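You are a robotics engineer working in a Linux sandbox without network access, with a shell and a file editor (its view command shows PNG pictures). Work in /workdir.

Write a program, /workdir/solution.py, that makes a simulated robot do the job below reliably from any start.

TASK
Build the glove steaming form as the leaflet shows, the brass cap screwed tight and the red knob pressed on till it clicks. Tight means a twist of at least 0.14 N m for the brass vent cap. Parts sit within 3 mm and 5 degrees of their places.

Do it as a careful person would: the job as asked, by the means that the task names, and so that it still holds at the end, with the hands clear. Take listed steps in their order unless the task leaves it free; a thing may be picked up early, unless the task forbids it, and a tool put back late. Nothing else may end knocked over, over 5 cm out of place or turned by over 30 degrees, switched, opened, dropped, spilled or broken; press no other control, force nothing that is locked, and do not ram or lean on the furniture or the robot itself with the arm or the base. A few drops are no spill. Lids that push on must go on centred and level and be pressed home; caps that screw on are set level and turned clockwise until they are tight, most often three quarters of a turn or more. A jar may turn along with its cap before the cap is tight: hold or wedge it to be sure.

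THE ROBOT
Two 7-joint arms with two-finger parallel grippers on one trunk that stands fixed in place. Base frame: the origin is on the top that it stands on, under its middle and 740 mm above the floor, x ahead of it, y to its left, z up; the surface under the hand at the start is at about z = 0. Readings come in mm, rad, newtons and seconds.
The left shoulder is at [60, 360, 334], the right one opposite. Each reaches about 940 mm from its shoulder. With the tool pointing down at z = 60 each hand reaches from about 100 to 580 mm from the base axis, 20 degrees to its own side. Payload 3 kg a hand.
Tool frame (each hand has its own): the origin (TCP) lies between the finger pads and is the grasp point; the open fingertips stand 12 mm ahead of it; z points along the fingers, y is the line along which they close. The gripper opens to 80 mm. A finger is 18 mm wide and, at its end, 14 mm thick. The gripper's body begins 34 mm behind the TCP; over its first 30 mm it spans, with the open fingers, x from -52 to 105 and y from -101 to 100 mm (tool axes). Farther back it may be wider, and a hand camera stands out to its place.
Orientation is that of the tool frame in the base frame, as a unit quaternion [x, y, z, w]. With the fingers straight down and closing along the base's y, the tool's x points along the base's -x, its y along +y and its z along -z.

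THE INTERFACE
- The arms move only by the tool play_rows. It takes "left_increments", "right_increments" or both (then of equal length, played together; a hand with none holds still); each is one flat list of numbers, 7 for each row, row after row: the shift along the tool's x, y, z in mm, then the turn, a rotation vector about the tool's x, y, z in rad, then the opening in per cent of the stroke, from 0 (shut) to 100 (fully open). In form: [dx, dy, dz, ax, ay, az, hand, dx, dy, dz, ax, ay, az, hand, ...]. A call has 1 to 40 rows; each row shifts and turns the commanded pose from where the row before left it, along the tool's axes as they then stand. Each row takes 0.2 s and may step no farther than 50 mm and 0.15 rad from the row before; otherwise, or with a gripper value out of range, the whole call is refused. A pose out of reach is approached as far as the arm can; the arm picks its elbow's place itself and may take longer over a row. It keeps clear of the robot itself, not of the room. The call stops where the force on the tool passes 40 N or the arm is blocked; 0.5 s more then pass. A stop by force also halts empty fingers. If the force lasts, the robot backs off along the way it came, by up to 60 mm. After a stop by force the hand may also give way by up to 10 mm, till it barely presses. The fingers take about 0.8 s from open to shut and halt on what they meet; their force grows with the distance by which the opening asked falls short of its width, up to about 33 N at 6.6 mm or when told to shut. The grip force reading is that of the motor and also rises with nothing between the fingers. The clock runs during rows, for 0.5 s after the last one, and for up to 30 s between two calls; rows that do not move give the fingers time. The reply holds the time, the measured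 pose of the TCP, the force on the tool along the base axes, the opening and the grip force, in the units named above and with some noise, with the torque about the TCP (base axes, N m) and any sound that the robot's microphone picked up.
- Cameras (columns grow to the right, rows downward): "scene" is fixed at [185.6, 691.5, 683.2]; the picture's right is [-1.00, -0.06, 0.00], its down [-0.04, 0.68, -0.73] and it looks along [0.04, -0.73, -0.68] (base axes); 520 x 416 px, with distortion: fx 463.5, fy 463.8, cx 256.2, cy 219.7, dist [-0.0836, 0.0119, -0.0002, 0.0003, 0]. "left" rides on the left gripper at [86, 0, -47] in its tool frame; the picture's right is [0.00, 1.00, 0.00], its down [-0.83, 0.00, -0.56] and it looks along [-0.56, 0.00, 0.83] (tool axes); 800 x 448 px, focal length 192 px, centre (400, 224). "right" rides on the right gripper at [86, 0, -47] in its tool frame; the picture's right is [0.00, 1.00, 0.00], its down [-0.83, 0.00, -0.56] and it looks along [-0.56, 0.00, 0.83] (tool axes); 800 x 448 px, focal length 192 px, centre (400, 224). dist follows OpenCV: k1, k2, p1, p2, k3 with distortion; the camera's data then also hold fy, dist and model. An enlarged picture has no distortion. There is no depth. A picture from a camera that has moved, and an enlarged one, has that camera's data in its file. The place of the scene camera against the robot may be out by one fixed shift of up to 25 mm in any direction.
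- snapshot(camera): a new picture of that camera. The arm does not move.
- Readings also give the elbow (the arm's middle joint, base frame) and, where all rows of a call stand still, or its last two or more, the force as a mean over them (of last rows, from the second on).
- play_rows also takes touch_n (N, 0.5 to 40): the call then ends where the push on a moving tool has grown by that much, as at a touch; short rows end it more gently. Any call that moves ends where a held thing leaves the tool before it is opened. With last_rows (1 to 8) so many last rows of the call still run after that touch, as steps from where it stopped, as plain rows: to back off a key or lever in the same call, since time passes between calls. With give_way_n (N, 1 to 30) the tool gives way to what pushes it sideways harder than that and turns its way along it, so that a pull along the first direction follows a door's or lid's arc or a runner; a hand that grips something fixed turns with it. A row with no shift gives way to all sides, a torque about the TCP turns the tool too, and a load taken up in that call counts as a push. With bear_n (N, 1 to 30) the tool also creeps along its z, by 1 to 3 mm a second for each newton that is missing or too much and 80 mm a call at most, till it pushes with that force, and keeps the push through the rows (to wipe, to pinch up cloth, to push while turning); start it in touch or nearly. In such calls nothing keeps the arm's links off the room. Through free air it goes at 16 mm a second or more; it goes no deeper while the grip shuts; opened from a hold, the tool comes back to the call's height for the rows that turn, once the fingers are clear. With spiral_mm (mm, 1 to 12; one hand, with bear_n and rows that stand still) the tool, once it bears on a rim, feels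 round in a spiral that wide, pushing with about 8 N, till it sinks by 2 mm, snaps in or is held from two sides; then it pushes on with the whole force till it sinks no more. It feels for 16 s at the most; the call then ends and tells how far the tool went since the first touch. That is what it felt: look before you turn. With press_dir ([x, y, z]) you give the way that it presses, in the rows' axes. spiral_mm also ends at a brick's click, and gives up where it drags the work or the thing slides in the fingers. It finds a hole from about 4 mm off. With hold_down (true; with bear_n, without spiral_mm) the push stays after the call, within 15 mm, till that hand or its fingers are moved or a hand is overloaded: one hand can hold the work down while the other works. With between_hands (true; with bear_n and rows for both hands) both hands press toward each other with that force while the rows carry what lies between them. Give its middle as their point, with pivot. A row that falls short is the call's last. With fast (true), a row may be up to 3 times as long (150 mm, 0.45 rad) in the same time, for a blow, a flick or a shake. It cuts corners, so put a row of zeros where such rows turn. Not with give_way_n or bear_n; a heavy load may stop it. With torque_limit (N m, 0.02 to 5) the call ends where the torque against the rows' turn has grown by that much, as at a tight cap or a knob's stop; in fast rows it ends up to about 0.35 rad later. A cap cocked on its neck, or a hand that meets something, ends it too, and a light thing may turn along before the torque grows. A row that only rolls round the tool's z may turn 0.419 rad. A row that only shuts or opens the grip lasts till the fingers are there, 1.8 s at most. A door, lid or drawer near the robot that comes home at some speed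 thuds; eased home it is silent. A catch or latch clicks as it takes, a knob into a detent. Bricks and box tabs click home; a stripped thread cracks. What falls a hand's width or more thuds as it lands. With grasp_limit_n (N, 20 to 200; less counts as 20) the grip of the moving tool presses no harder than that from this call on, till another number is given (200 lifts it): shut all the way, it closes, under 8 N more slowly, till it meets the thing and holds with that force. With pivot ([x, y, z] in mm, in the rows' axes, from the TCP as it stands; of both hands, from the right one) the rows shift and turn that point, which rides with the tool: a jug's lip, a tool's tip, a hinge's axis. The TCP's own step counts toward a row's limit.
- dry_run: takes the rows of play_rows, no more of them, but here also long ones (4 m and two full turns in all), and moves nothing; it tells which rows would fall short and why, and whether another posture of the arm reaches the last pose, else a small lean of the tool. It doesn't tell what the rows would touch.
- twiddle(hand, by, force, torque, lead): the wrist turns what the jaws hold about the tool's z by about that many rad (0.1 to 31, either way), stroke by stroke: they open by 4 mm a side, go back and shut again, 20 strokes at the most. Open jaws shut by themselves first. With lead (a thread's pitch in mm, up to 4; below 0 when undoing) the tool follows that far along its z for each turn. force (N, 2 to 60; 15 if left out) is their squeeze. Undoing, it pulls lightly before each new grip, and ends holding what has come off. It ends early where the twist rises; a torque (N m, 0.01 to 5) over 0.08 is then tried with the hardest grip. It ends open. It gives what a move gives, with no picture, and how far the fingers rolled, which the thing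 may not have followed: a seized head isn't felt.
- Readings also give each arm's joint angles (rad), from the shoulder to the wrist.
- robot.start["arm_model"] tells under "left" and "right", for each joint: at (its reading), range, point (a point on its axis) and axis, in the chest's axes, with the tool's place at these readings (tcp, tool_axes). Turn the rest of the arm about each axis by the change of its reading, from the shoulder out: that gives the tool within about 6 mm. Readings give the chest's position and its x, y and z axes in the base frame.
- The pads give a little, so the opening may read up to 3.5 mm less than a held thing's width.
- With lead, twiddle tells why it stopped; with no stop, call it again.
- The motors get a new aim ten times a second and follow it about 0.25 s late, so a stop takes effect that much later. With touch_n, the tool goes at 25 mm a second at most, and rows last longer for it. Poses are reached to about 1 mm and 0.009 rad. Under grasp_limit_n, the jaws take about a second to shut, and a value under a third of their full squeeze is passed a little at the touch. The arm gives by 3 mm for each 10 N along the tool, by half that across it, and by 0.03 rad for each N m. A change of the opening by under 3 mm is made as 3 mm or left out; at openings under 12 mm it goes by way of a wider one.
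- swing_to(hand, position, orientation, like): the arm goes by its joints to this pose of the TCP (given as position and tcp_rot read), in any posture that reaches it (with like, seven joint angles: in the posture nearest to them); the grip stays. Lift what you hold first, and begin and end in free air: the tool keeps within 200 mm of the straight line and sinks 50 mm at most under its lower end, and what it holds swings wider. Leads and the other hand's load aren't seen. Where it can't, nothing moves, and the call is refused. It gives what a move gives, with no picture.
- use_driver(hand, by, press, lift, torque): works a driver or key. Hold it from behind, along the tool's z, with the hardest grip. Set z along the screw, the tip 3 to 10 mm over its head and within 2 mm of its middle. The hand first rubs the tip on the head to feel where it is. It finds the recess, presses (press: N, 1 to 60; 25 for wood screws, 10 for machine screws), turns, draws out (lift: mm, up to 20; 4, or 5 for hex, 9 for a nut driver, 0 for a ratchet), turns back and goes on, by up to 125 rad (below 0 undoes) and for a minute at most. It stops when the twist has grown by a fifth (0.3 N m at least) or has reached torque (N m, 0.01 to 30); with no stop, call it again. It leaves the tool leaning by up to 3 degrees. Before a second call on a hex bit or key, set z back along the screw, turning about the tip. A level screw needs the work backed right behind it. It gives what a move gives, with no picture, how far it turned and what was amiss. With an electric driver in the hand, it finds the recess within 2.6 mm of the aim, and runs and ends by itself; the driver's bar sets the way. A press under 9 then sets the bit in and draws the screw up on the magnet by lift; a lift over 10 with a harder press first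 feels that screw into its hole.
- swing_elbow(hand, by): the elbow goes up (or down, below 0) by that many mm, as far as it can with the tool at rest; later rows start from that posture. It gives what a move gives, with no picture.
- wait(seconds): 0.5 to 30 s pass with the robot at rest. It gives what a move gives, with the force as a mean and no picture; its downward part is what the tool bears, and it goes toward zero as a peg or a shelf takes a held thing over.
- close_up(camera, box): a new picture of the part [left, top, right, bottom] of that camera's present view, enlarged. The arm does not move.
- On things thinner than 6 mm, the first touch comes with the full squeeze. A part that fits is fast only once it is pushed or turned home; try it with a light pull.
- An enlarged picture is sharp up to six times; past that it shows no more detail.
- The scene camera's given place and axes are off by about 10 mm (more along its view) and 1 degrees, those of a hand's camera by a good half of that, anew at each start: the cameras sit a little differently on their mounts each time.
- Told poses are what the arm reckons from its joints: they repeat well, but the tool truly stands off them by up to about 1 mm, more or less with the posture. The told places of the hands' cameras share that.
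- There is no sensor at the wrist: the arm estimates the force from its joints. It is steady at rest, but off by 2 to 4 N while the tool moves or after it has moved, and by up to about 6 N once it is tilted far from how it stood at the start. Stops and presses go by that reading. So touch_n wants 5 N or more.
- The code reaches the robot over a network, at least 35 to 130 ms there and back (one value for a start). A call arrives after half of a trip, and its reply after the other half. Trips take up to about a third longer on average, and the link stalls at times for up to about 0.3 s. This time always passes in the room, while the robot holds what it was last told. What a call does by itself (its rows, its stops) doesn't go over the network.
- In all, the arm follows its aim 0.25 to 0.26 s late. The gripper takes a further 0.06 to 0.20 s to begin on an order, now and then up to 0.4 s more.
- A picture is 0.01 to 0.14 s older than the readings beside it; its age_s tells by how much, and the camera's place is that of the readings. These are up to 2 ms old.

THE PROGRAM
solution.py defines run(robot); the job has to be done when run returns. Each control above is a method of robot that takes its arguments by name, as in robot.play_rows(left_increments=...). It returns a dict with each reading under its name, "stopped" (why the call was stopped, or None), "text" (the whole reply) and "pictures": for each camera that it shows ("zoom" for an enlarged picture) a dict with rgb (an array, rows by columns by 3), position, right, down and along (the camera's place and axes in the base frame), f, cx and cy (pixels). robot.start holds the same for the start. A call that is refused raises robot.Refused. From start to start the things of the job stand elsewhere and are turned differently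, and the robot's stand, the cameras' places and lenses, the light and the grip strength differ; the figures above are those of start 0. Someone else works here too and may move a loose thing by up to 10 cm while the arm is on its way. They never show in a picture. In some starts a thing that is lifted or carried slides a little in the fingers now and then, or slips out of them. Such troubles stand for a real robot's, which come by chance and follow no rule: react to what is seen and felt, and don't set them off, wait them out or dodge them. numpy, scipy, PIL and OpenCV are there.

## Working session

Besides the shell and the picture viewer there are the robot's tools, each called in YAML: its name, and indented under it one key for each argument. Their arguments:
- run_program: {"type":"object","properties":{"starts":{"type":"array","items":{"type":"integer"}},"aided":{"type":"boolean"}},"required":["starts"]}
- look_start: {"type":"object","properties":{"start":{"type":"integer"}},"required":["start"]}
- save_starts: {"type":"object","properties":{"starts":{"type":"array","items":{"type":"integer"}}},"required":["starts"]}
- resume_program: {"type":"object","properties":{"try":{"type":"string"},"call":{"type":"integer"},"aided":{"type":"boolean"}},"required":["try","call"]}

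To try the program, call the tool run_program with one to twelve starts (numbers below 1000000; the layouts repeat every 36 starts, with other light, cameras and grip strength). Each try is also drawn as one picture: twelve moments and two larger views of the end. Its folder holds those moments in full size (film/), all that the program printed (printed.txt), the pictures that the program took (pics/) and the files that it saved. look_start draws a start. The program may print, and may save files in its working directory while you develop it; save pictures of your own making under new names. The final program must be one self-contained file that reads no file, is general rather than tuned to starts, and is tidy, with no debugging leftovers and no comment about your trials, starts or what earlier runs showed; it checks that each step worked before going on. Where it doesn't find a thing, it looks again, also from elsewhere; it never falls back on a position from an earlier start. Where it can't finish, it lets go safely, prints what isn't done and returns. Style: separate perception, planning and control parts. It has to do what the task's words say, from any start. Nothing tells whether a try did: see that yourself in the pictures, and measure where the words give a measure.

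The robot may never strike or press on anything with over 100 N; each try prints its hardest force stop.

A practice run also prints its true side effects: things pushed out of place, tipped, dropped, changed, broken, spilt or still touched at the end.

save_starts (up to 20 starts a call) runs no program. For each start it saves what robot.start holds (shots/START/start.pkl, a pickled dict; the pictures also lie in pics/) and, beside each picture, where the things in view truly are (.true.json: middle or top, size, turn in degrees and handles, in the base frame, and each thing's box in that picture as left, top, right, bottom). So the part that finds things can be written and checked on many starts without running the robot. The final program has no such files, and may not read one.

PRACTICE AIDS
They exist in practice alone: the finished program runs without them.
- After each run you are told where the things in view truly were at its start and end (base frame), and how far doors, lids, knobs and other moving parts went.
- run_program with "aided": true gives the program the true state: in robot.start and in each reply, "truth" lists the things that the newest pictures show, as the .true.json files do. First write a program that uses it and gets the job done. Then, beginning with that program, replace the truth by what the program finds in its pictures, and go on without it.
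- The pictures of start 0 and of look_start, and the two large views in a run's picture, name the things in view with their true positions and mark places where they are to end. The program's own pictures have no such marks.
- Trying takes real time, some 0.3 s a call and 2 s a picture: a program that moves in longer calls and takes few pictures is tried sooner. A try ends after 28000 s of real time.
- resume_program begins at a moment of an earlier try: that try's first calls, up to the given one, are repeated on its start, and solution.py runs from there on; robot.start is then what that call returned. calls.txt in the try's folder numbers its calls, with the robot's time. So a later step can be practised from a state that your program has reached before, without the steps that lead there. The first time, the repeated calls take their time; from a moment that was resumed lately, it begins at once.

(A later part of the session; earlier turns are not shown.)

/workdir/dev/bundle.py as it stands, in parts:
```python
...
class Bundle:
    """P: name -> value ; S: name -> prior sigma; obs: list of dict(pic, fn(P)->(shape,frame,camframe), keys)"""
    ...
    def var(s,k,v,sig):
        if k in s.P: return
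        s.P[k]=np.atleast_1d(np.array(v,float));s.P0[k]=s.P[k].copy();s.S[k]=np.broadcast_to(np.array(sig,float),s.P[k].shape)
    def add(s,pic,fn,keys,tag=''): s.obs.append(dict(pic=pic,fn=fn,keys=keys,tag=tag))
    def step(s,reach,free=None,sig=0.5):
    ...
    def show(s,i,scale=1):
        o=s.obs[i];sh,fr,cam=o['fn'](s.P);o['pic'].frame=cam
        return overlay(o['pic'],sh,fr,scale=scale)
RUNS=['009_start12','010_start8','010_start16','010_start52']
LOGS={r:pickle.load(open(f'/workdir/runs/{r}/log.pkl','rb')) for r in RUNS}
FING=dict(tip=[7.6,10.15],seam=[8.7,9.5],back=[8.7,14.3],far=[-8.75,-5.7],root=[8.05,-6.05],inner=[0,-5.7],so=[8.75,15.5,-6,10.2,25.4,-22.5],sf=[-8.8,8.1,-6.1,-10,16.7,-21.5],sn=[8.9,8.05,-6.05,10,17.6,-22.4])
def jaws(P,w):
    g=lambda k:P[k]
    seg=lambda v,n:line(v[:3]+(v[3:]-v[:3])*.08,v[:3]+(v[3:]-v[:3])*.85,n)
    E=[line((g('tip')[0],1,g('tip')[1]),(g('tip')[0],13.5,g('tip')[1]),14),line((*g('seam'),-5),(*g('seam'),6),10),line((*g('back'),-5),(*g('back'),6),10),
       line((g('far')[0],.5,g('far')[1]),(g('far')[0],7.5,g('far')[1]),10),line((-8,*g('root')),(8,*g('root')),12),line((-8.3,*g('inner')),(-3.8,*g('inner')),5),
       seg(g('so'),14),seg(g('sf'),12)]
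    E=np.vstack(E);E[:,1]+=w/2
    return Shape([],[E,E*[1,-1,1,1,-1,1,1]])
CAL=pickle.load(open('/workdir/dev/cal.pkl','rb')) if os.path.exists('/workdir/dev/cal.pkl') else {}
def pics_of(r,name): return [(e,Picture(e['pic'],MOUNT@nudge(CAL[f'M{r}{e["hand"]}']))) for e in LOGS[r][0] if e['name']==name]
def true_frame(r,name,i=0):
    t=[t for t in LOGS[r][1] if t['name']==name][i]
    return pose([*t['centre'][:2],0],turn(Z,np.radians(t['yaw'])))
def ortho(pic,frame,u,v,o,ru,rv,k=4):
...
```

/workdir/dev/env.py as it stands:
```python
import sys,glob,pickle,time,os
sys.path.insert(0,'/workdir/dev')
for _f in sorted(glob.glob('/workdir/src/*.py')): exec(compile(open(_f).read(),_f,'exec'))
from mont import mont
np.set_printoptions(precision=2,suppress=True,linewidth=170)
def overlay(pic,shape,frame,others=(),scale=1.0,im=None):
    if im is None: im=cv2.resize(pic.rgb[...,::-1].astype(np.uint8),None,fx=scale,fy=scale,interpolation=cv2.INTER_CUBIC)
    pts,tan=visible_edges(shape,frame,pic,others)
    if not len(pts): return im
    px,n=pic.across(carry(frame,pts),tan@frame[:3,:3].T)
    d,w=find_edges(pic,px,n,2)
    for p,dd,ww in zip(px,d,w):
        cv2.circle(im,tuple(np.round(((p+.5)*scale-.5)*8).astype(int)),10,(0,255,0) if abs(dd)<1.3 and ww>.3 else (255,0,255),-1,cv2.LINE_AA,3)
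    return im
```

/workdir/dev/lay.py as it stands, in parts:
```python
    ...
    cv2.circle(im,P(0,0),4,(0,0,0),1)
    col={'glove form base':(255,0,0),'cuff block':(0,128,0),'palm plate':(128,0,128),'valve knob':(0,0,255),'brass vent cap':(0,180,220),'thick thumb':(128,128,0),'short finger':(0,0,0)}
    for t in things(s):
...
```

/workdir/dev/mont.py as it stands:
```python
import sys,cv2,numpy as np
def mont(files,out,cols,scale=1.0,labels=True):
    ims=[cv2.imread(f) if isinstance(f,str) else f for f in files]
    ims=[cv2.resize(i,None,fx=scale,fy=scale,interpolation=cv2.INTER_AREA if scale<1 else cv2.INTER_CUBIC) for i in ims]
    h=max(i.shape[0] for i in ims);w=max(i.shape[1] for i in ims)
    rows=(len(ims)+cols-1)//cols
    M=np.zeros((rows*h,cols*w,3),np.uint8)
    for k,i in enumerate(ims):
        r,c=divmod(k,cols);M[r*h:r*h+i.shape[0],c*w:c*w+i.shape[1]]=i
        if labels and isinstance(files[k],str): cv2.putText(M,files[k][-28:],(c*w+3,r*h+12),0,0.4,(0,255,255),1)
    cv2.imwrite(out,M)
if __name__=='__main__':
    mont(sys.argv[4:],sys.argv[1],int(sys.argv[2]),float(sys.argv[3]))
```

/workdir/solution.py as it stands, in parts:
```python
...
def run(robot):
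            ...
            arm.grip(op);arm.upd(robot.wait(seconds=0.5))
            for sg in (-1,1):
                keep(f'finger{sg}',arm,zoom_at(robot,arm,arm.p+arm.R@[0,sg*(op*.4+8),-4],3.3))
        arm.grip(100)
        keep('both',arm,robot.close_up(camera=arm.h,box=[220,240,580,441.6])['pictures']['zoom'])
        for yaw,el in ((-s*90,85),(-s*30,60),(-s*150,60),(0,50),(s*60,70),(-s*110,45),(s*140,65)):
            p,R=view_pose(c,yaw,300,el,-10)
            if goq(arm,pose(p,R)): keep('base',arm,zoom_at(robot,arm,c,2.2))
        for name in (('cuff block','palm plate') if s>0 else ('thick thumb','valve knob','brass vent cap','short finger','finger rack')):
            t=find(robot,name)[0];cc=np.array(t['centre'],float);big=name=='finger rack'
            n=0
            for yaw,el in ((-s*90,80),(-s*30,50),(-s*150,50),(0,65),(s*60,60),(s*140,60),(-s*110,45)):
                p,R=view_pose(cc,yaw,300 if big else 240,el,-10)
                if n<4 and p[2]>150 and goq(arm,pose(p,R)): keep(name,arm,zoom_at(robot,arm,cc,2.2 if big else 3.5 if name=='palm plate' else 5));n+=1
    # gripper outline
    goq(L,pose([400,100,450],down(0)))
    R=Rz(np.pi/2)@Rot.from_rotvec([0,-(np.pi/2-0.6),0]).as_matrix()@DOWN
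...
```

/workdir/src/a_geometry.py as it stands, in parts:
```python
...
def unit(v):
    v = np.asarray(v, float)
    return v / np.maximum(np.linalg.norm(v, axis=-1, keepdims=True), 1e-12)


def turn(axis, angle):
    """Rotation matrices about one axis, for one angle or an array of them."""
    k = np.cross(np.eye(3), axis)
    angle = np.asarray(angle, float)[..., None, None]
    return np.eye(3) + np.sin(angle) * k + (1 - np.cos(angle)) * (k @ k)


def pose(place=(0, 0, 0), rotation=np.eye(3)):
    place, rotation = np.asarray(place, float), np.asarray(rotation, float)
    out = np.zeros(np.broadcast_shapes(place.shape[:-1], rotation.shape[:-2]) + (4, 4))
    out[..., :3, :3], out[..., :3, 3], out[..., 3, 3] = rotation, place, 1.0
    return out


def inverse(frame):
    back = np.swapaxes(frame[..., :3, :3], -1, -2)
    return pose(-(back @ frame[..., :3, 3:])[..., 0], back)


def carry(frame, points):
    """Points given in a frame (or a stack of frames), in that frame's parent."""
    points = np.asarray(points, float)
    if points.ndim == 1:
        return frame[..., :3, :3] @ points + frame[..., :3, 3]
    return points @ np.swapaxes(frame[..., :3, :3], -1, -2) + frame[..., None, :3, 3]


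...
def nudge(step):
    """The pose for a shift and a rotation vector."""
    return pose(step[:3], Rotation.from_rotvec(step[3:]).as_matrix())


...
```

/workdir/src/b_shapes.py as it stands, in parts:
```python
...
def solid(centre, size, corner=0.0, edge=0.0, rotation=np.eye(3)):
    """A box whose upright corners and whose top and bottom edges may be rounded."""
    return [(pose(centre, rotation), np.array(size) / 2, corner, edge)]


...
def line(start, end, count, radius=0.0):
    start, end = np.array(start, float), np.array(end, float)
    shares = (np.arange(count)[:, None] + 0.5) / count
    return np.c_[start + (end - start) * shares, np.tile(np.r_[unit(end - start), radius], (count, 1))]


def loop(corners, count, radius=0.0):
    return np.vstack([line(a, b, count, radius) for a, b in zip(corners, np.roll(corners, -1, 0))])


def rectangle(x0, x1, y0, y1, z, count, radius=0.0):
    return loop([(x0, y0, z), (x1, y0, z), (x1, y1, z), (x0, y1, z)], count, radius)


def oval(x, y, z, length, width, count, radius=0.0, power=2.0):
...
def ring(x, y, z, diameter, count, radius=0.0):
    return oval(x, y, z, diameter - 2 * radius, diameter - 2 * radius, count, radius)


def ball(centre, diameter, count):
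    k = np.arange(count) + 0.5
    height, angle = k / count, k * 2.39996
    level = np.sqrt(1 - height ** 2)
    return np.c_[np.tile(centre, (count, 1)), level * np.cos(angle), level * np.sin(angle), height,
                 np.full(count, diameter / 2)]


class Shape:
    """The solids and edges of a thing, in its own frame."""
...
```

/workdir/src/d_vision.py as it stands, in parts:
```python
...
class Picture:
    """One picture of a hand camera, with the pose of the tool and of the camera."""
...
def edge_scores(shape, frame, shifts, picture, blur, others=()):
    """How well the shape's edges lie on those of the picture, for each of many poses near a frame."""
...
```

View /workdir/dev/m.png

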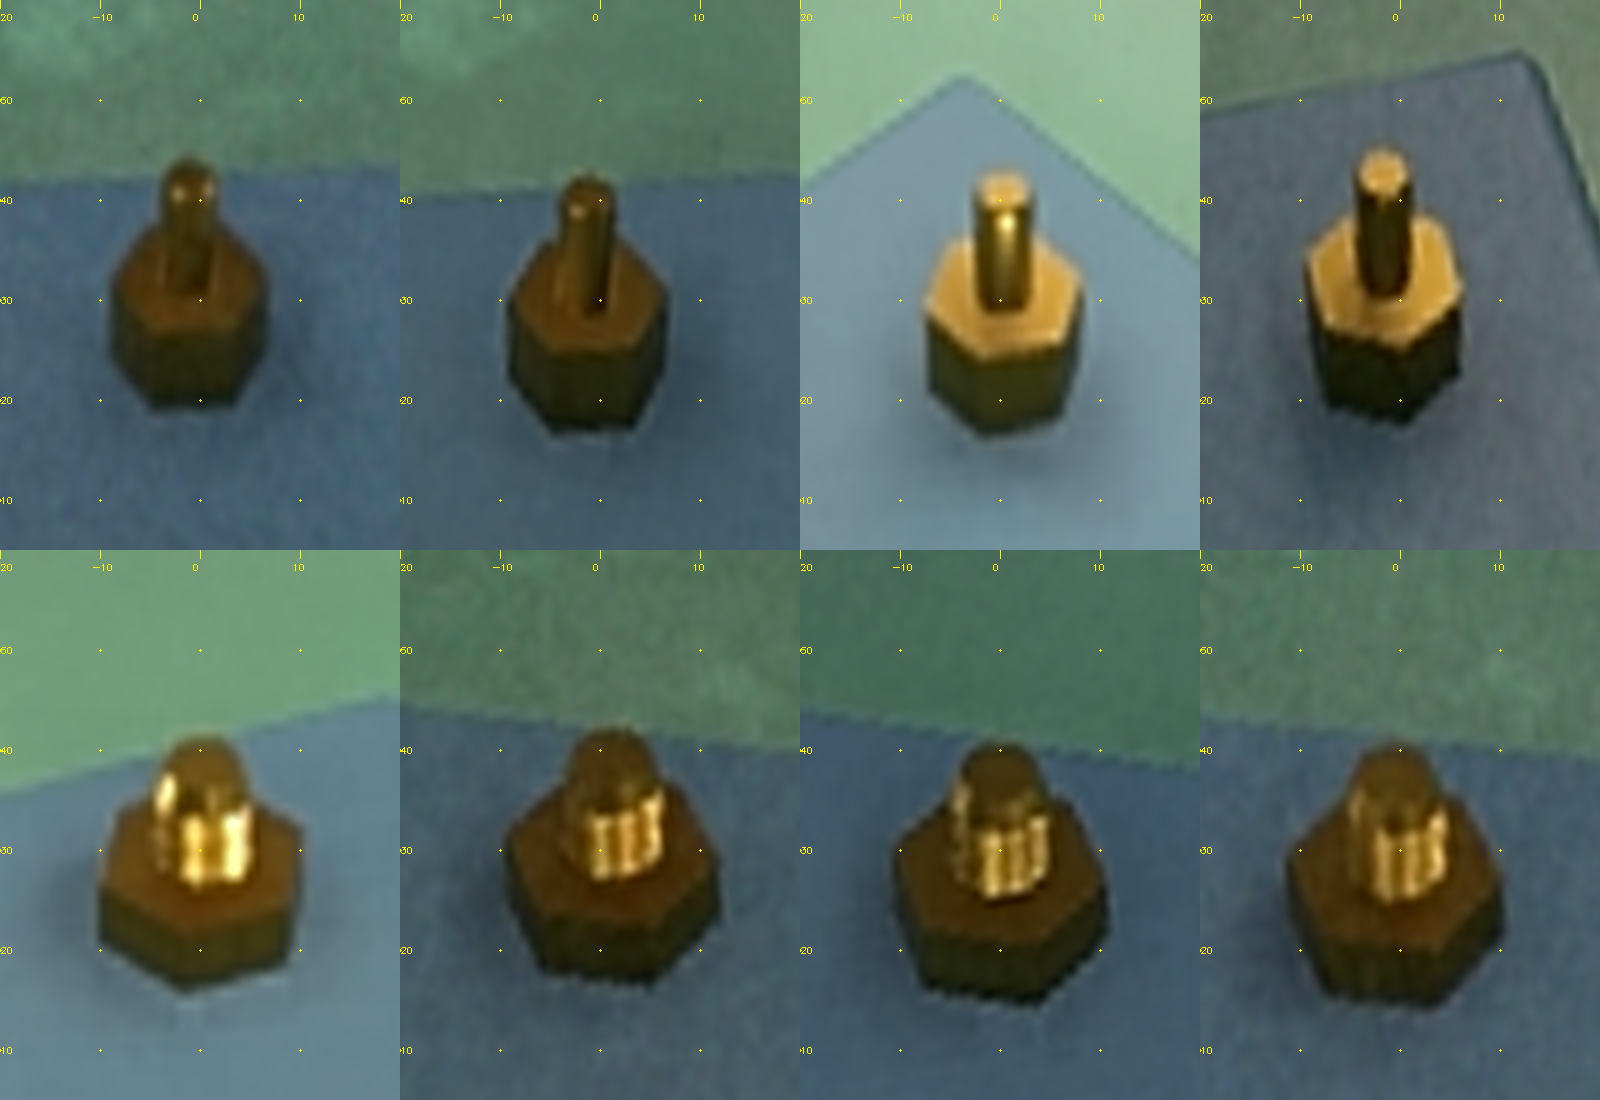

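```bash
cd /workdir; cat >> dev/bundle.py <<'E'
def hexagon(x,y,z,af,n): 
    a=np.pi/2+np.arange(6)*np.pi/3;r=af/np.sqrt(3)
    return loop(np.c_[x+r*np.cos(a),y+r*np.sin(a),np.full(6,z)],n)
BASE=dict(plate=[95,75,22,2.5],posts=[-14.5,14.5,50,97],pd=[11,7.5,.6],stem=[-68,-40,14,30,6,40],stud=[68,-40,20,28,10,38,8.5],label=[35.5,-41.5,-53,-63.5])
def base(P):
    a,b,h,r=P['plate'];x1,x2,y,top=P['posts'];d1,d2,c=P['pd'];sx,sy,saf,sh,sd,st=P['stem'];tx,ty,taf,th,td,tt,tc=P['stud'];lx,l0,l1,l2=P['label']
    S=solid((0,0,h/2),(2*a,2*b,h),r,r)+rod(x1,y,h,top,d1,c*2)+rod(x2,y,h,top,d2,c*2)+rod(sx,sy,h,sh,saf)+rod(sx,sy,h,st,sd)+rod(tx,ty,h,th,taf)+rod(tx,ty,h,tt,td,1.5)
    E=[rectangle(-a+r,a-r,-b+r,b-r,h-r,14,r),rectangle(-a+r,a-r,-b+r,b-r,r,8,r),rectangle(-lx,lx,l2,l1,h,6),line((-lx,l0,h),(lx,l0,h),6),
       line((x1,y,h+3),(x1,y,top-4),12,d1/2),line((x2,y,h+3),(x2,y,top-4),12,d2/2),ring(x1,y,top,d1-2*c,10),ring(x2,y,top,d2-2*c,8),ring(x1,y,h,d1,10),ring(x2,y,h,d2,8),
       hexagon(sx,sy,sh,saf,2),hexagon(sx,sy,h,saf,2),hexagon(tx,ty,th,taf,3),hexagon(tx,ty,h,taf,3),line((sx,sy,sh+1),(sx,sy,st-1),3,sd/2),ring(sx,sy,st,sd-.8,6),line((tx,ty,th+1),(tx,ty,tt-2),3,td/2),ring(tx,ty,tt,tc,8)]
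    return Shape(S,E)
E
cat > dev/t_base.py <<'E'
exec(open('/workdir/dev/bundle.py').read())
mode=sys.argv[1]
B=Bundle()
for k,v in FING.items(): B.var(k,CAL[k],0.15)
for k,v in BASE.items(): B.var(k,v,1.)
B.S['plate']=np.array([.01,.01,1,1]);B.var('f',[0],[0.]);B.var('z0',0,1e-5)
for r in RUNS:
  B.var('F'+r,[0,0,0],[3,3,.03]);T=true_frame(r,'glove form base')
  for i,e in enumerate(LOGS[r][0]):
    key=f'M{r}{e["hand"]}';B.var(key,CAL[key],[20]*3+[.05]*3)
    if e['name'] in('finger-1','finger1','both'):
        B.add(Picture(e['pic'],MOUNT),lambda P,e=e,key=key:(jaws(P,e['width']),np.eye(4),MOUNT@nudge(P[key])),list(FING)+[key],'fing')
    if e['name']=='base':
        pic=Picture(e['pic'],MOUNT);nk=f'n{r}_{i}';B.var(nk,np.zeros(6),[.5]*3+[.002]*3)
        tool=pic.tool if mode=='cam' else pose(e['p'],pic.tool[:3,:3])
        B.add(pic,lambda P,key=key,nk=nk,T=T,r=r,tool=tool:(base(P),T@nudge(np.r_[P['F'+r][:2],P['z0'],0,0,P['F'+r][2]]),tool@nudge(P[nk])@MOUNT@nudge(P[key])),list(BASE)+[key,nk,'F'+r,'z0'],r+e['hand'])
for reach in (5,3): print(B.step(reach,lambda k:k[0] in'Fn'))
for reach in (3,2,2,2): print(B.step(reach))
for k in B.P:
    sc=[1,1,1,57.3,57.3,57.3] if k[0] in'Mn' and len(B.P[k])==6 else 1
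    if k[0]!='n': print(k,B.P[k]*sc,B.sd[k]*sc,(B.P[k]-B.P0[k])*sc if k[0]=='M' else '')
N=np.array([B.P[k] for k in B.P if k[0]=='n'])*[1,1,1,57.3,57.3,57.3];print(N.mean(0),N.std(0))
pickle.dump(B.P,open(f'dev/base_{mode}.pkl','wb'))
I=[i for i,o in enumerate(B.obs) if o['tag']!='fing']
print(np.array([B.obs[i]['share'] for i in I]))
mont([B.show(i,2)[100:800,400:1200] for i in I[::9][:4]],'dev/m.png',2)
E
(time python3 dev/t_base.py tcp > /tmp/tcp.txt) 2>&1 | grep real & python3 dev/t_base.py cam; wait; tail -n 45 /tmp/tcp.txt | grep -v '^[tsbfri]'
```

```text
(np.float64(0.8593142272262027), np.float64(0.49314009294581523))
(np.float64(0.9076796967057739), np.float64(0.47337322098399215))
(np.float64(0.9272969647251845), np.float64(0.3377473139474645))
(np.float64(0.9378801938344159), np.float64(0.32534860169749075))
(np.float64(0.9379353041324873), np.float64(0.32241121485024016))
(np.float64(0.9370099050763516), np.float64(0.32136519142848313))
tip [ 7.47 10.77] [0.08 0.07] 
seam [8.83 9.44] [0.05 0.01] 
back [ 8.72 14.38] [0.05 0.01] 
far [-8.77 -5.51] [0.08 0.07] 
root [ 8.02 -5.96] [0.   0.06] 
inner [-0.03 -5.5 ] [0.01 0.06] 
so [  8.89  15.62  -5.92  10.42  25.23 -22.58] [0.06 0.08 0.13 0.06 0.08 0.13] 
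sf [ -8.96   8.07  -6.1  -10.24  16.86 -21.39] [0.06 0.08 0.13 0.07 0.08 0.13] 
sn [  8.9    8.05  -6.05  10.    17.6  -22.4 ] [0.15 0.15 0.15 0.15 0.15 0.15] 
plate [95.02 75.   23.89  4.2 ] [0.01 0.01 0.08 0.06] 
posts [-14.    15.06  50.22  96.53] [0.02 0.02 0.02 0.08] 
pd [11.68  7.67  1.31] [0.02 0.02 0.01] 
stem [-68.11 -39.93  14.05  31.38   5.73  41.5 ] [0.02 0.03 0.03 0.09 0.04 0.11] 
stud [ 68.13 -39.96  19.27  29.39   9.84  38.44   7.67] [0.02 0.02 0.02 0.08 0.05 0.1  0.05] 
label [ 35.17 -41.09 -53.05 -63.08] [0.02 0.03 0.03 0.03] 
f [0.] [0.] 
z0 [0.] [0.] 
F009_start12 [ 0.29  0.23 -0.01] [0.17 0.17 0.  ] 
M009_start12left [ 0.12  1.99 -8.05 -0.02  0.52  0.82] [0.03 0.07 0.06 0.03 0.01 0.01] [ 0.11 -0.26  0.27 -0.08 -0.05  0.02]
M009_start12right [-2.77 -6.7  -1.02  0.39  0.07  0.42] [0.03 0.07 0.06 0.03 0.01 0.01] [-0.11 -0.25  0.24 -0.07  0.05 -0.03]
F010_start8 [-0.46 -0.04 -0.  ] [0.18 0.18 0.  ] 
M010_start8left [ 2.09 -0.99  3.72 -0.26  0.39 -0.43] [0.03 0.07 0.07 0.03 0.02 0.01] [-0.05 -0.23  0.33 -0.09  0.02 -0.01]
M010_start8right [-1.39 -6.39 -1.76  0.02  0.    0.27] [0.04 0.07 0.07 0.03 0.02 0.01] [-0.19 -0.28  0.21 -0.07  0.09 -0.05]
F010_start16 [ 0.85 -0.49  0.01] [0.15 0.15 0.  ] 
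M010_start16left [ 2.74  5.44  9.5  -0.2   0.14 -0.28] [0.03 0.07 0.06 0.03 0.01 0.01] [-0.03 -0.14  0.32 -0.04  0.01 -0.  ]
M010_start16right [-0.57 -7.6   0.63  0.7   0.1   0.72] [0.04 0.07 0.07 0.03 0.02 0.01] [-0.19 -0.17  0.24 -0.03  0.09 -0.05]
F010_start52 [-0.8   0.17  0.01] [0.15 0.15 0.  ] 
M010_start52left [-5.73  0.18  9.68 -0.04 -0.51 -0.34] [0.03 0.07 0.06 0.03 0.01 0.01] [ 0.08 -0.25  0.2  -0.06 -0.04  0.02]
M010_start52right [ 3.53  3.05 -2.1  -0.07  0.01 -0.39] [0.03 0.07 0.06 0.03 0.02 0.01] [-0.03 -0.31  0.28 -0.11  0.02 -0.  ]
[-0.01 -0.06  0.28  0.   -0.01  0.  ] [0.3  0.32 0.41 0.05 0.05 0.03]
[0.97 0.87 0.94 0.92 0.95 0.89 0.9  0.89 0.94 0.87 0.88 0.95 0.88 0.96 0.91 0.92 0.92 0.87 0.94 0.91 0.9  0.96 0.91 0.91 0.95 0.97 0.88 0.88 0.96 0.91 0.88 0.95 0.94
 0.9  0.92 0.94 0.91 0.9  0.93 0.93 0.88 0.92 0.95 0.92 0.88 0.94 0.95 0.9  0.9 ]
real	0m27.289s
(np.float64(0.8715507090564686), np.float64(0.49126371148104414))
(np.float64(0.9104133586026738), np.float64(0.4742172505786422))
(np.float64(0.9287507042974953), np.float64(0.33892651050246925))
(np.float64(0.9367878319154421), np.float64(0.3230561783781701))
(np.float64(0.9368518805138524), np.float64(0.32079967284388855))
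(np.float64(0.9363425328862522), np.float64(0.3202566442699885))
plate [95.02 75.   23.91  4.26] [0.01 0.01 0.08 0.06] 
posts [-14.    15.05  50.21  96.57] [0.02 0.02 0.02 0.08] 
pd [11.68  7.67  1.31] [0.02 0.02 0.01] 
label [ 35.16 -41.08 -53.04 -63.07] [0.02 0.03 0.03 0.03] 
z0 [0.] [0.] 
F009_start12 [-0.17 -0.14 -0.01] [0.17 0.17 0.  ] 
M009_start12left [ 0.12  1.97 -8.08 -0.01  0.52  0.82] [0.03 0.07 0.06 0.03 0.01 0.01] [ 0.11 -0.27  0.24 -0.07 -0.05  0.02]
M009_start12right [-2.77 -6.71 -1.06  0.4   0.07  0.42] [0.03 0.07 0.06 0.03 0.01 0.01] [-0.11 -0.26  0.2  -0.06  0.05 -0.03]
F010_start8 [ 0.02  0.14 -0.  ] [0.18 0.18 0.  ] 
M010_start8left [ 2.09 -1.    3.69 -0.24  0.39 -0.43] [0.03 0.07 0.07 0.03 0.02 0.01] [-0.05 -0.24  0.29 -0.07  0.02 -0.01]
M010_start8right [-1.39 -6.4  -1.8   0.04  0.    0.27] [0.04 0.07 0.07 0.03 0.02 0.01] [-0.19 -0.28  0.17 -0.05  0.09 -0.05]
F010_start16 [-0.03 -0.26  0.01] [0.15 0.15 0.  ] 
M010_start16left [ 2.74  5.43  9.47 -0.19  0.13 -0.28] [0.03 0.07 0.06 0.03 0.01 0.01] [-0.02 -0.16  0.29 -0.03  0.01 -0.  ]
M010_start16right [-0.57 -7.6   0.58  0.72  0.1   0.72] [0.04 0.07 0.07 0.03 0.02 0.01] [-0.19 -0.17  0.2  -0.01  0.09 -0.05]
F010_start52 [-0.03 -0.02  0.01] [0.15 0.15 0.  ] 
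M010_start52left [-5.73  0.17  9.65 -0.02 -0.51 -0.34] [0.03 0.07 0.06 0.03 0.01 0.01] [ 0.07 -0.26  0.17 -0.05 -0.04  0.02]
M010_start52right [ 3.52  3.04 -2.13 -0.06  0.01 -0.39] [0.03 0.07 0.06 0.03 0.02 0.01] [-0.03 -0.32  0.25 -0.1   0.02 -0.  ]
[ 0.05 -0.06  0.28 -0.   -0.01  0.  ] [0.27 0.24 0.26 0.05 0.05 0.03]
[0.97 0.88 0.94 0.93 0.95 0.89 0.89 0.88 0.94 0.87 0.88 0.95 0.88 0.96 0.91 0.91 0.92 0.87 0.94 0.91 0.91 0.95 0.91 0.9  0.95 0.97 0.88 0.88 0.96 0.91 0.88 0.95 0.94
 0.9  0.93 0.95 0.91 0.89 0.93 0.94 0.86 0.92 0.95 0.92 0.88 0.94 0.95 0.9  0.91]
```

```bash
cd /workdir; cp dev/base_tcp.pkl dev/cal.pkl; python3 - <<'E'
import re
s=open('/workdir/dev/bundle.py').read()
s=s.replace('''def pics_of(r,name): return [(e,Picture(e['pic'],MOUNT@nudge(CAL[f'M{r}{e["hand"]}']))) for e in LOGS[r][0] if e['name']==name]''',
'''def mk(e,r):
    M=MOUNT@nudge(CAL[f'M{r}{e["hand"]}']);p=Picture(e['pic'],M);p.tool[:3,3]=e['p'];p.frame=p.tool@M;return p
def pics_of(r,name): return [(e,mk(e,r)) for e in LOGS[r][0] if e['name']==name]''')
open('/workdir/dev/bundle.py','w').write(s)
E
cat > dev/t0.py <<'E'
exec(open('/workdir/dev/bundle.py').read())
C=[]
for r in RUNS:
  for e,p in pics_of(r,'palm plate'):
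    F=true_frame(r,'palm plate');d=carry(inverse(F),p.eye);C.append((unit(d-[0,0,41]),p,F))
C.sort(key=lambda c:-abs(c[0][1]))
ims=[]
for d,p,F in C[:3]:
    print(d);ims.append(ortho(p,F,X,Z,[0,12*np.sign(d[1]),0],(-62,62),(-8,92),6))
C.sort(key=lambda c:-abs(c[0][2]))
d,p,F=C[0];ims.append(np.vstack([ortho(p,F,X,Y,[0,0,z],(-62,62),(-25,25),6) for z in(82,42)]))
mont(ims,'dev/m.png',2)
E
python3 dev/t0.py
```

```text
[ 0.19 -0.61  0.77]
[ 0.1  -0.48  0.87]
[ 0.06 -0.47  0.88]
```

View /workdir/dev/m.png

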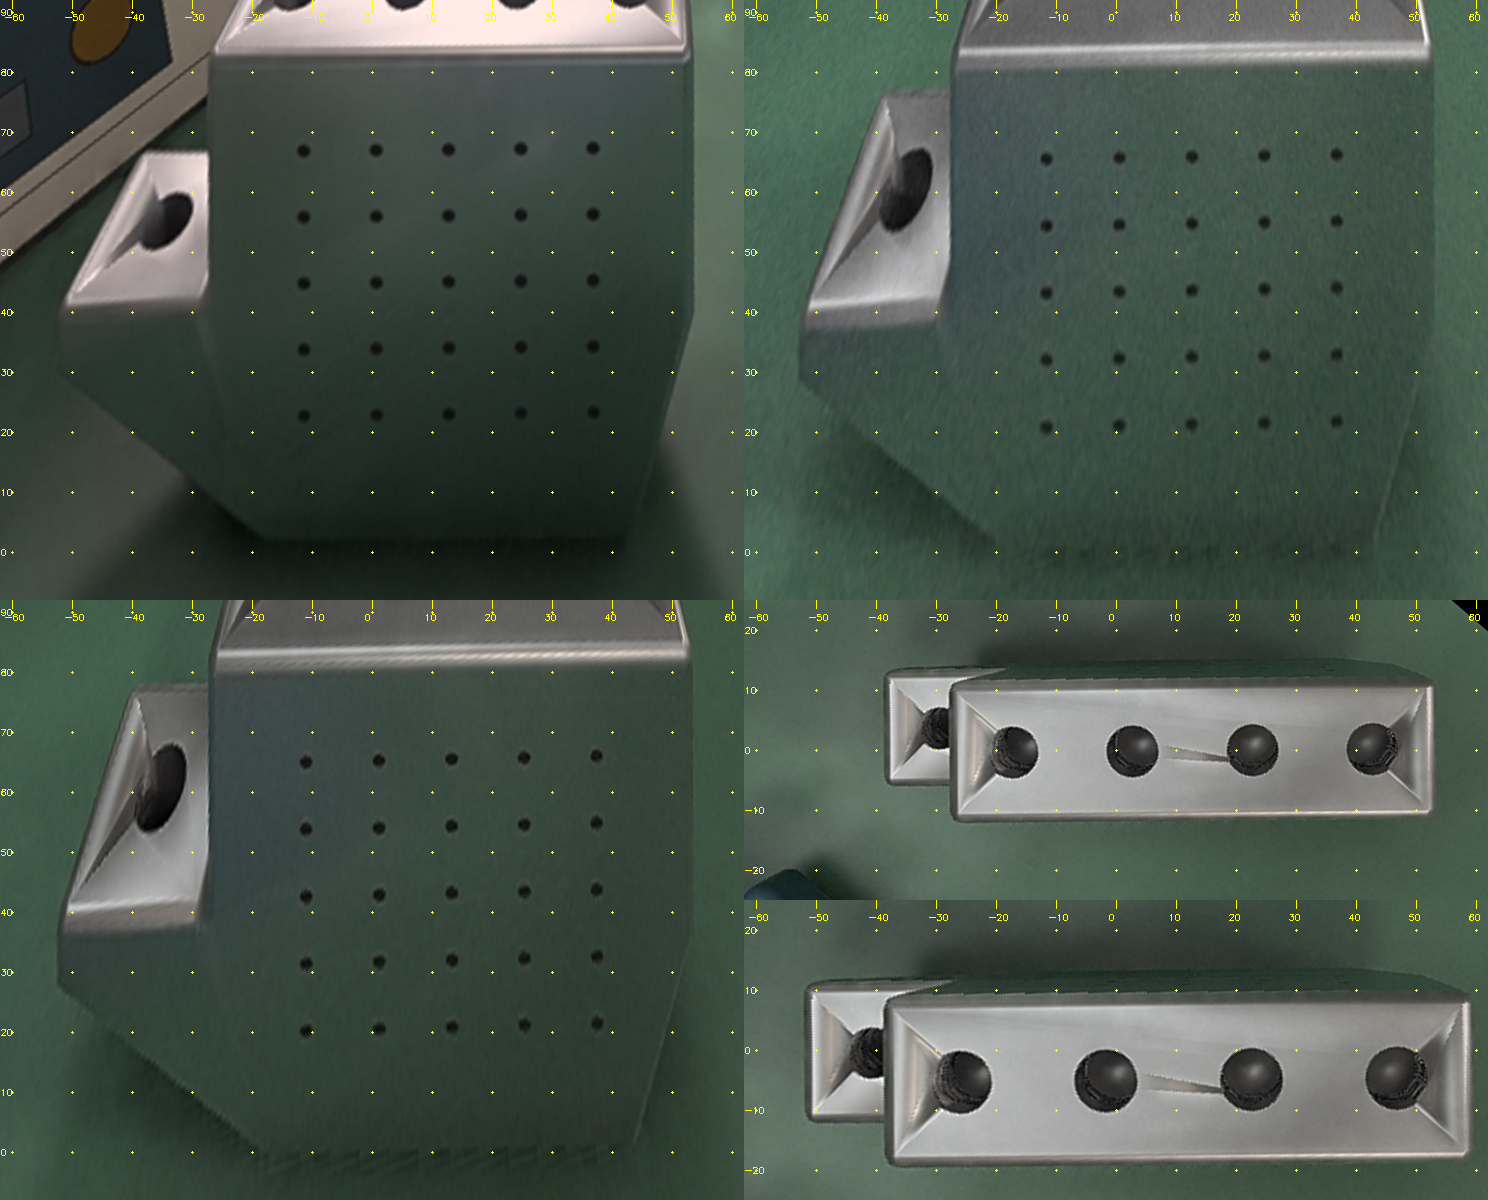

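```bash
cd /workdir; cat > dev/t_parts.py <<'E'
exec(open('/workdir/dev/bundle.py').read())
def cuff(P):
    l,w,h,pw=P['top'];x1,x2,d1,d2=P['holes'];L,W=P['foot']
    return Shape(solid((0,0,h/2),(l,w,h),12)+solid((0,0,8),(L-3,W-3,16),15),[oval(0,0,h,l,w,48,0,pw),ring(x1,0,h,d1,16),ring(x2,0,h,d2,14),oval(0,0,0,L,W,24,0,pw)])
def palm(P):
    a,b,h,r=P['body'];p,d,o=P['sock'];tx,tz,x0=P['step'];z0,dz,dx,dd=P['dots'];kz,bx,lz=P['taper']
    E=[rectangle(-a+r,a-r,-b+r,b-r,h-r,10,r)]+[ring(o+p*k,0,h,d,12) for k in(-1.5,-.5,.5,1.5)]+[ring(tx,0,tz,d,12),rectangle(x0+r,-a+r,-b+r,b-r,tz-r,5,r)]
    for s in(-1,1):
        E+=[line((x,s*(b-r),kz+4),(x,s*(b-r),h-4),5,r) for x in(-a+r,a-r)]+[line((a-r,s*(b-r),kz),(bx-r,s*(b-r),0),5,r),line((x0+r,s*(b-r),lz),(-bx,s*(b-r),r),5,r)]
        for i in range(5):
            for j in range(5):
                e=ring((i-2)*dx,z0+j*dz,s*b,dd,4);E.append(e[:,[0,2,1,3,5,4,6]])
    return Shape(solid((0,0,(h+kz)/2),(2*a,2*b,h-kz),r,r)+solid((0,0,kz/2+3),(2*bx+2,2*b,kz+6),r,r)+solid(((x0-a)/2+3,0,(tz+lz)/2),(-a-x0+6,2*b,tz-lz),r,r),E)
def finger(P):
    d,L,pl,pd,dr=P['fing']
    return Shape(rod(0,0,pl,L-d/2,d)+rod(0,0,L-d,L,d,d/2)+rod(0,0,0,pl,pd,1),[line((0,0,pl+1),(0,0,L-dr),12,d/2),ball((0,0,L-dr),2*dr,30),ring(0,0,pl,d,16),line((0,0,2),(0,0,pl),4,pd/2),ring(0,0,0,pd-1.5,8)])
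def disc(P):
    d,h,r,low,hub=P['disc']
    return Shape(rod(0,0,low,h,d,r),[ring(0,0,h-r,d,32,r),ring(0,0,low+r,d,32,r),line((0,0,low+2),(0,0,h-2),4,d/2)])
def rack(P):
    a,b,h,d,p=P['rack']
    return Shape(solid((0,0,h/2),(2*a,2*b,h)),[rectangle(-a,a,-b,b,h,14),rectangle(-a,a,-b,b,0,14),ring(-p,0,h,d,10),ring(p,0,h,d,10)])
J={'cuff block':(cuff,dict(top=[60,30,45,3],holes=[-14,15,12.5,8.5],foot=[68,38]),np.eye(4)),
'palm plate':(palm,dict(body=[40,12,82,1.5],sock=[20,8.5,0],step=[-53.5,40,-66],dots=[22,11,12,2],taper=[38,30,29]),pose([13,0,0])),
'short finger':(finger,dict(fing=[17,63,14,7.5,8.5]),np.eye(4)),
'thick thumb':(finger,dict(fing=[22,70,14,7.5,11]),None),
'valve knob':(disc,dict(disc=[32,18,1,6,12]),np.eye(4)),
'brass vent cap':(disc,dict(disc=[28,16,1,0,12]),np.eye(4)),
'finger rack':(rack,dict(rack=[115,25,22,8,45]),np.eye(4))}
ims=[]
for name in sys.argv[1:]:
    fn,par,off=J[name];B=Bundle()
    for k,v in par.items(): B.var(k,v,1.5)
    for r in RUNS:
        L=pics_of(r,name)
        if not L: continue
        T=true_frame(r,name)
        if off is None:
            c=[T@pose([0,0,11])@pose(rotation=turn(Z,a)@turn(Y,np.pi/2))@pose([0,0,-35]) for a in np.arange(4)*np.pi/2]
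            sc=[sum(edge_scores(fn(B.P),f,f[None],p,2)[0] for e,p in L) for f in c];print(np.array(sc));T=c[np.argmax(sc)]
            B.var('F'+r,np.zeros(6),[.1,2,2,.03,.001,.001])
        else: T=T@off;B.var('F'+r,np.zeros(6),[1,1,1e-4,1e-6,1e-6,.03])
        for i,(e,p) in enumerate(L):
            nk=f'n{r}_{i}';B.var(nk,np.zeros(6),[.3]*3+[.001]*3);cam=p.frame.copy()
            B.add(p,lambda P,T=T,r=r,nk=nk,cam=cam:(fn(P),T@nudge(P['F'+r]),cam@nudge(P[nk])),list(par)+[nk,'F'+r])
    for reach in (7,4): B.step(reach,lambda k:k[0] in'Fn')
    for reach in (5,3,2,2): o=B.step(reach)
    print(name,o,np.array([o['share'] for o in B.obs]))
    for k in B.P:
        if k[0]!='n': print(k,B.P[k],B.sd[k])
    ims+=[B.show(i) for i in(1,len(B.obs)-2)]
mont(ims,'dev/m.png' if len(sys.argv)<4 else 'dev/m2.png',2)
E
python3 dev/t_parts.py 'cuff block' 'palm plate' > /tmp/a.txt & python3 dev/t_parts.py 'short finger' 'thick thumb' 'valve knob' 'brass vent cap' 'finger rack'; wait; cat /tmp/a.txt
```

```text
short finger (np.float64(0.8878205128205128), np.float64(0.2425062589917953)) [0.78 0.96 0.92 0.92]
fing [16.99 62.79 15.8   7.13  8.47] [0.03 0.19 0.24 0.23 0.02]
F010_start8 [-0.49  0.08  0.   -0.    0.   -0.  ] [0.19 0.19 0.   0.   0.   0.03]
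[-0.5   1.26 -0.48  2.65]
[-0.58  1.01 -0.77  2.41]
[-0.62  1.18 -0.76  2.83]
thick thumb (np.float64(0.8995771670190275), np.float64(0.3414903451576673)) [0.87 0.95 0.92 0.97 0.86 0.88 0.82 0.9  0.87 0.92 0.92 0.91]
fing [22.04 69.79 15.8   7.83 10.93] [0.02 0.05 0.04 0.04 0.02]
F010_start8 [ 0.06  0.09  0.08 -0.01 -0.    0.  ] [0.09 0.2  0.19 0.   0.   0.  ]
F010_start16 [ 0.03  0.58 -0.51  0.   -0.   -0.  ] [0.09 0.2  0.19 0.   0.   0.  ]
F010_start52 [-0.06  0.26 -0.06  0.   -0.   -0.  ] [0.09 0.2  0.19 0.   0.   0.  ]
cuff block (np.float64(0.94579945799458), np.float64(0.16679687798561543)) [0.89 0.96 0.98 0.96]
top [62.19 30.15 45.07  3.01] [0.06 0.04 0.13 0.01]
holes [-14.02  15.05  12.37   8.37] [0.03 0.03 0.04 0.04]
foot [68.   38.17] [0.13 0.18]
F010_start8 [-0.43 -0.67  0.   -0.    0.    0.  ] [0.19 0.18 0.   0.   0.   0.  ]
palm plate (np.float64(0.7699267557087462), np.float64(0.42275295643222893)) [0.81 0.86 0.64 0.74 0.67 0.77 0.88 0.81 0.63 0.88]
body [40.21 11.99 82.07  1.19] [0.04 0.02 0.17 0.04]
sock [20.02  8.46  0.06] [0.02 0.02 0.02]
step [-54.02  39.94 -65.74] [0.07 0.22 0.08]
dots [21.77 11.1  12.08  1.82] [0.23 0.02 0.02 0.03]
taper [34.02 30.68 30.43] [0.44 0.19 0.41]
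F010_start8 [-0.45  0.13 -0.    0.   -0.    0.01] [0.18 0.18 0.   0.   0.   0.  ]
F010_start16 [-0.11 -0.15 -0.   -0.   -0.    0.01] [0.2 0.2 0.  0.  0.  0. ]
F010_start52 [-0.23  0.23  0.   -0.    0.    0.01] [0.2 0.2 0.  0.  0.  0. ]Traceback (most recent call last):
  File "/workdir/dev/t_parts.py", line 46, in <module>
    for reach in (7,4): B.step(reach,lambda k:k[0] in'Fn')
                        ~~~~~~^^^^^^^^^^^^^^^^^^^^^^^^^^^^
  File "<string>", line 33, in step
    return _block([[b] for b in blocks], format, dtype, return_spmatrix=True)
    raise ValueError('blocks must be 2-D')
ValueError: blocks must be 2-D
```

View /workdir/dev/m2.png

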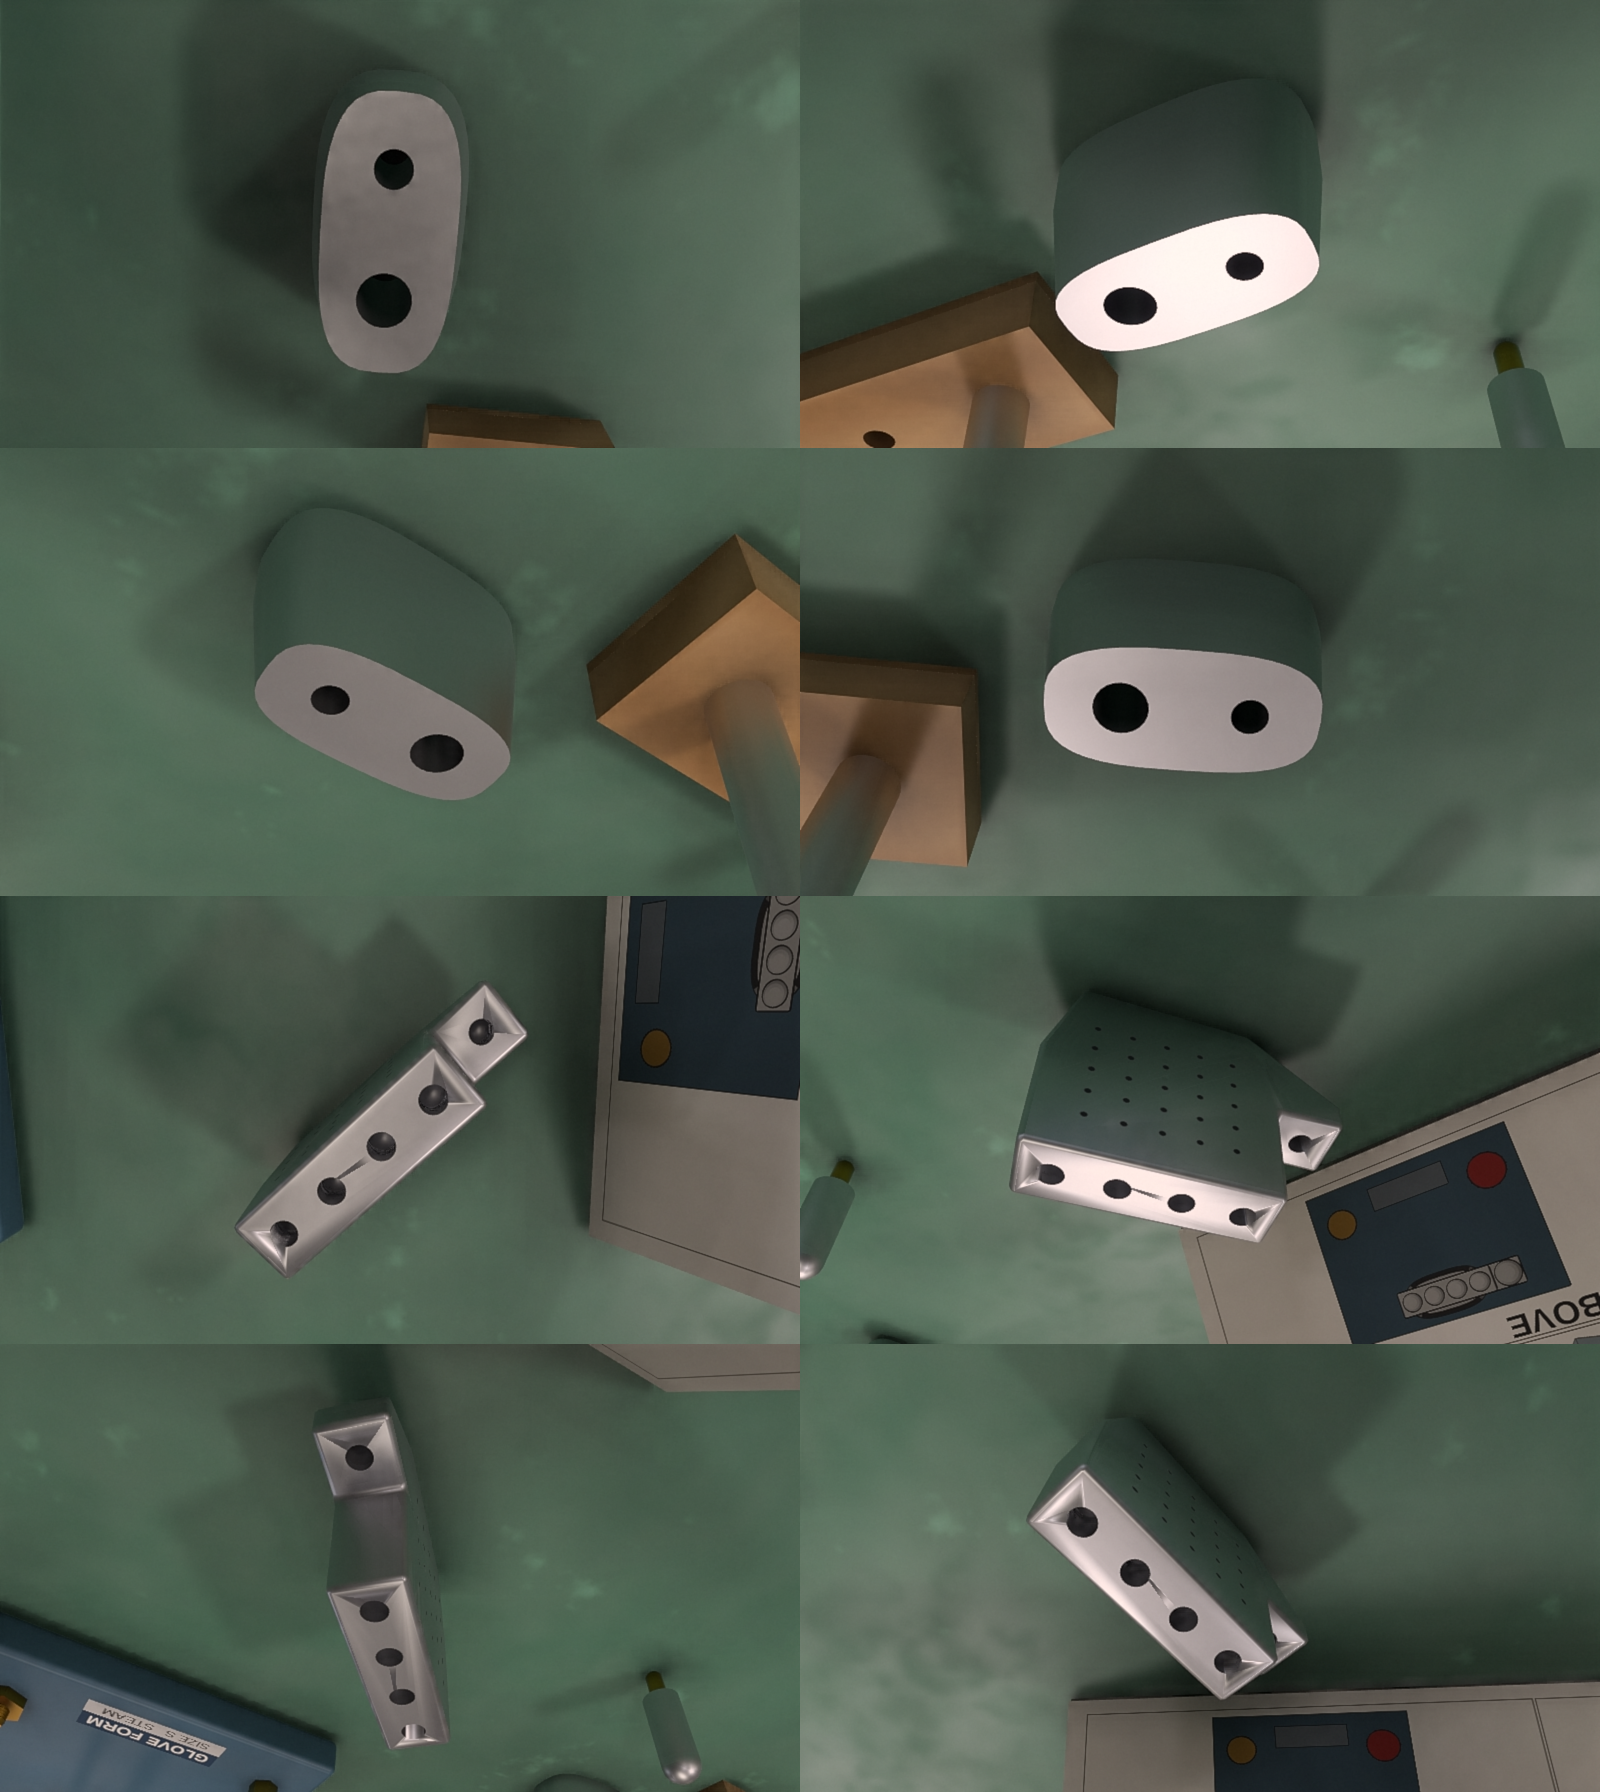

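```bash
cd /workdir; python3 dev/t_parts.py 'brass vent cap' 'finger rack'; python3 - <<'E'
import cv2,sys
sys.path.insert(0,'/workdir/dev')
from mont import mont
m=cv2.imread('/workdir/dev/m.png')
mont([m[:448,:800],m[448:,:800],cv2.imread('/workdir/runs/005_start2/v06_knob.png'),cv2.imread('/workdir/runs/005_start2/v07_cap.png')],'/workdir/dev/m.png',2,0.8)
E
```

```text
brass vent cap (np.float64(0.8064992614475628), np.float64(0.5208596506818267)) [0.78 0.82 0.88 0.86 0.65 0.82 0.84 0.86 0.71 0.77 0.82 0.84]
disc [27.88 15.25  1.01 -0.88 12.  ] [0.04 0.26 0.1  0.25 1.5 ]
F010_start8 [-0.06  0.12  0.    0.   -0.   -0.  ] [0.19 0.19 0.   0.   0.   0.03]
F010_start16 [-1.06  0.45 -0.   -0.    0.   -0.  ] [0.2  0.2  0.   0.   0.   0.03]
F010_start52 [-0.37  0.31 -0.   -0.    0.   -0.  ] [0.2  0.2  0.   0.   0.   0.03]
finger rack (np.float64(0.9127450980392157), np.float64(0.13758110838922796)) [0.93 0.92 0.89 0.92 0.92 0.91 0.89 0.92 0.92 0.92 0.88]
rack [115.17  25.1   21.99   9.25  45.04] [0.06 0.03 0.07 0.05 0.04]
F010_start8 [-0.26 -0.61 -0.   -0.   -0.    0.01] [0.21 0.23 0.   0.   0.   0.  ]
F010_start16 [-0.05  1.01 -0.    0.   -0.    0.01] [0.19 0.2  0.   0.   0.   0.  ]
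F010_start52 [ 0.17  0.99  0.    0.   -0.    0.01] [0.19 0.2  0.   0.   0.   0.  ]
```

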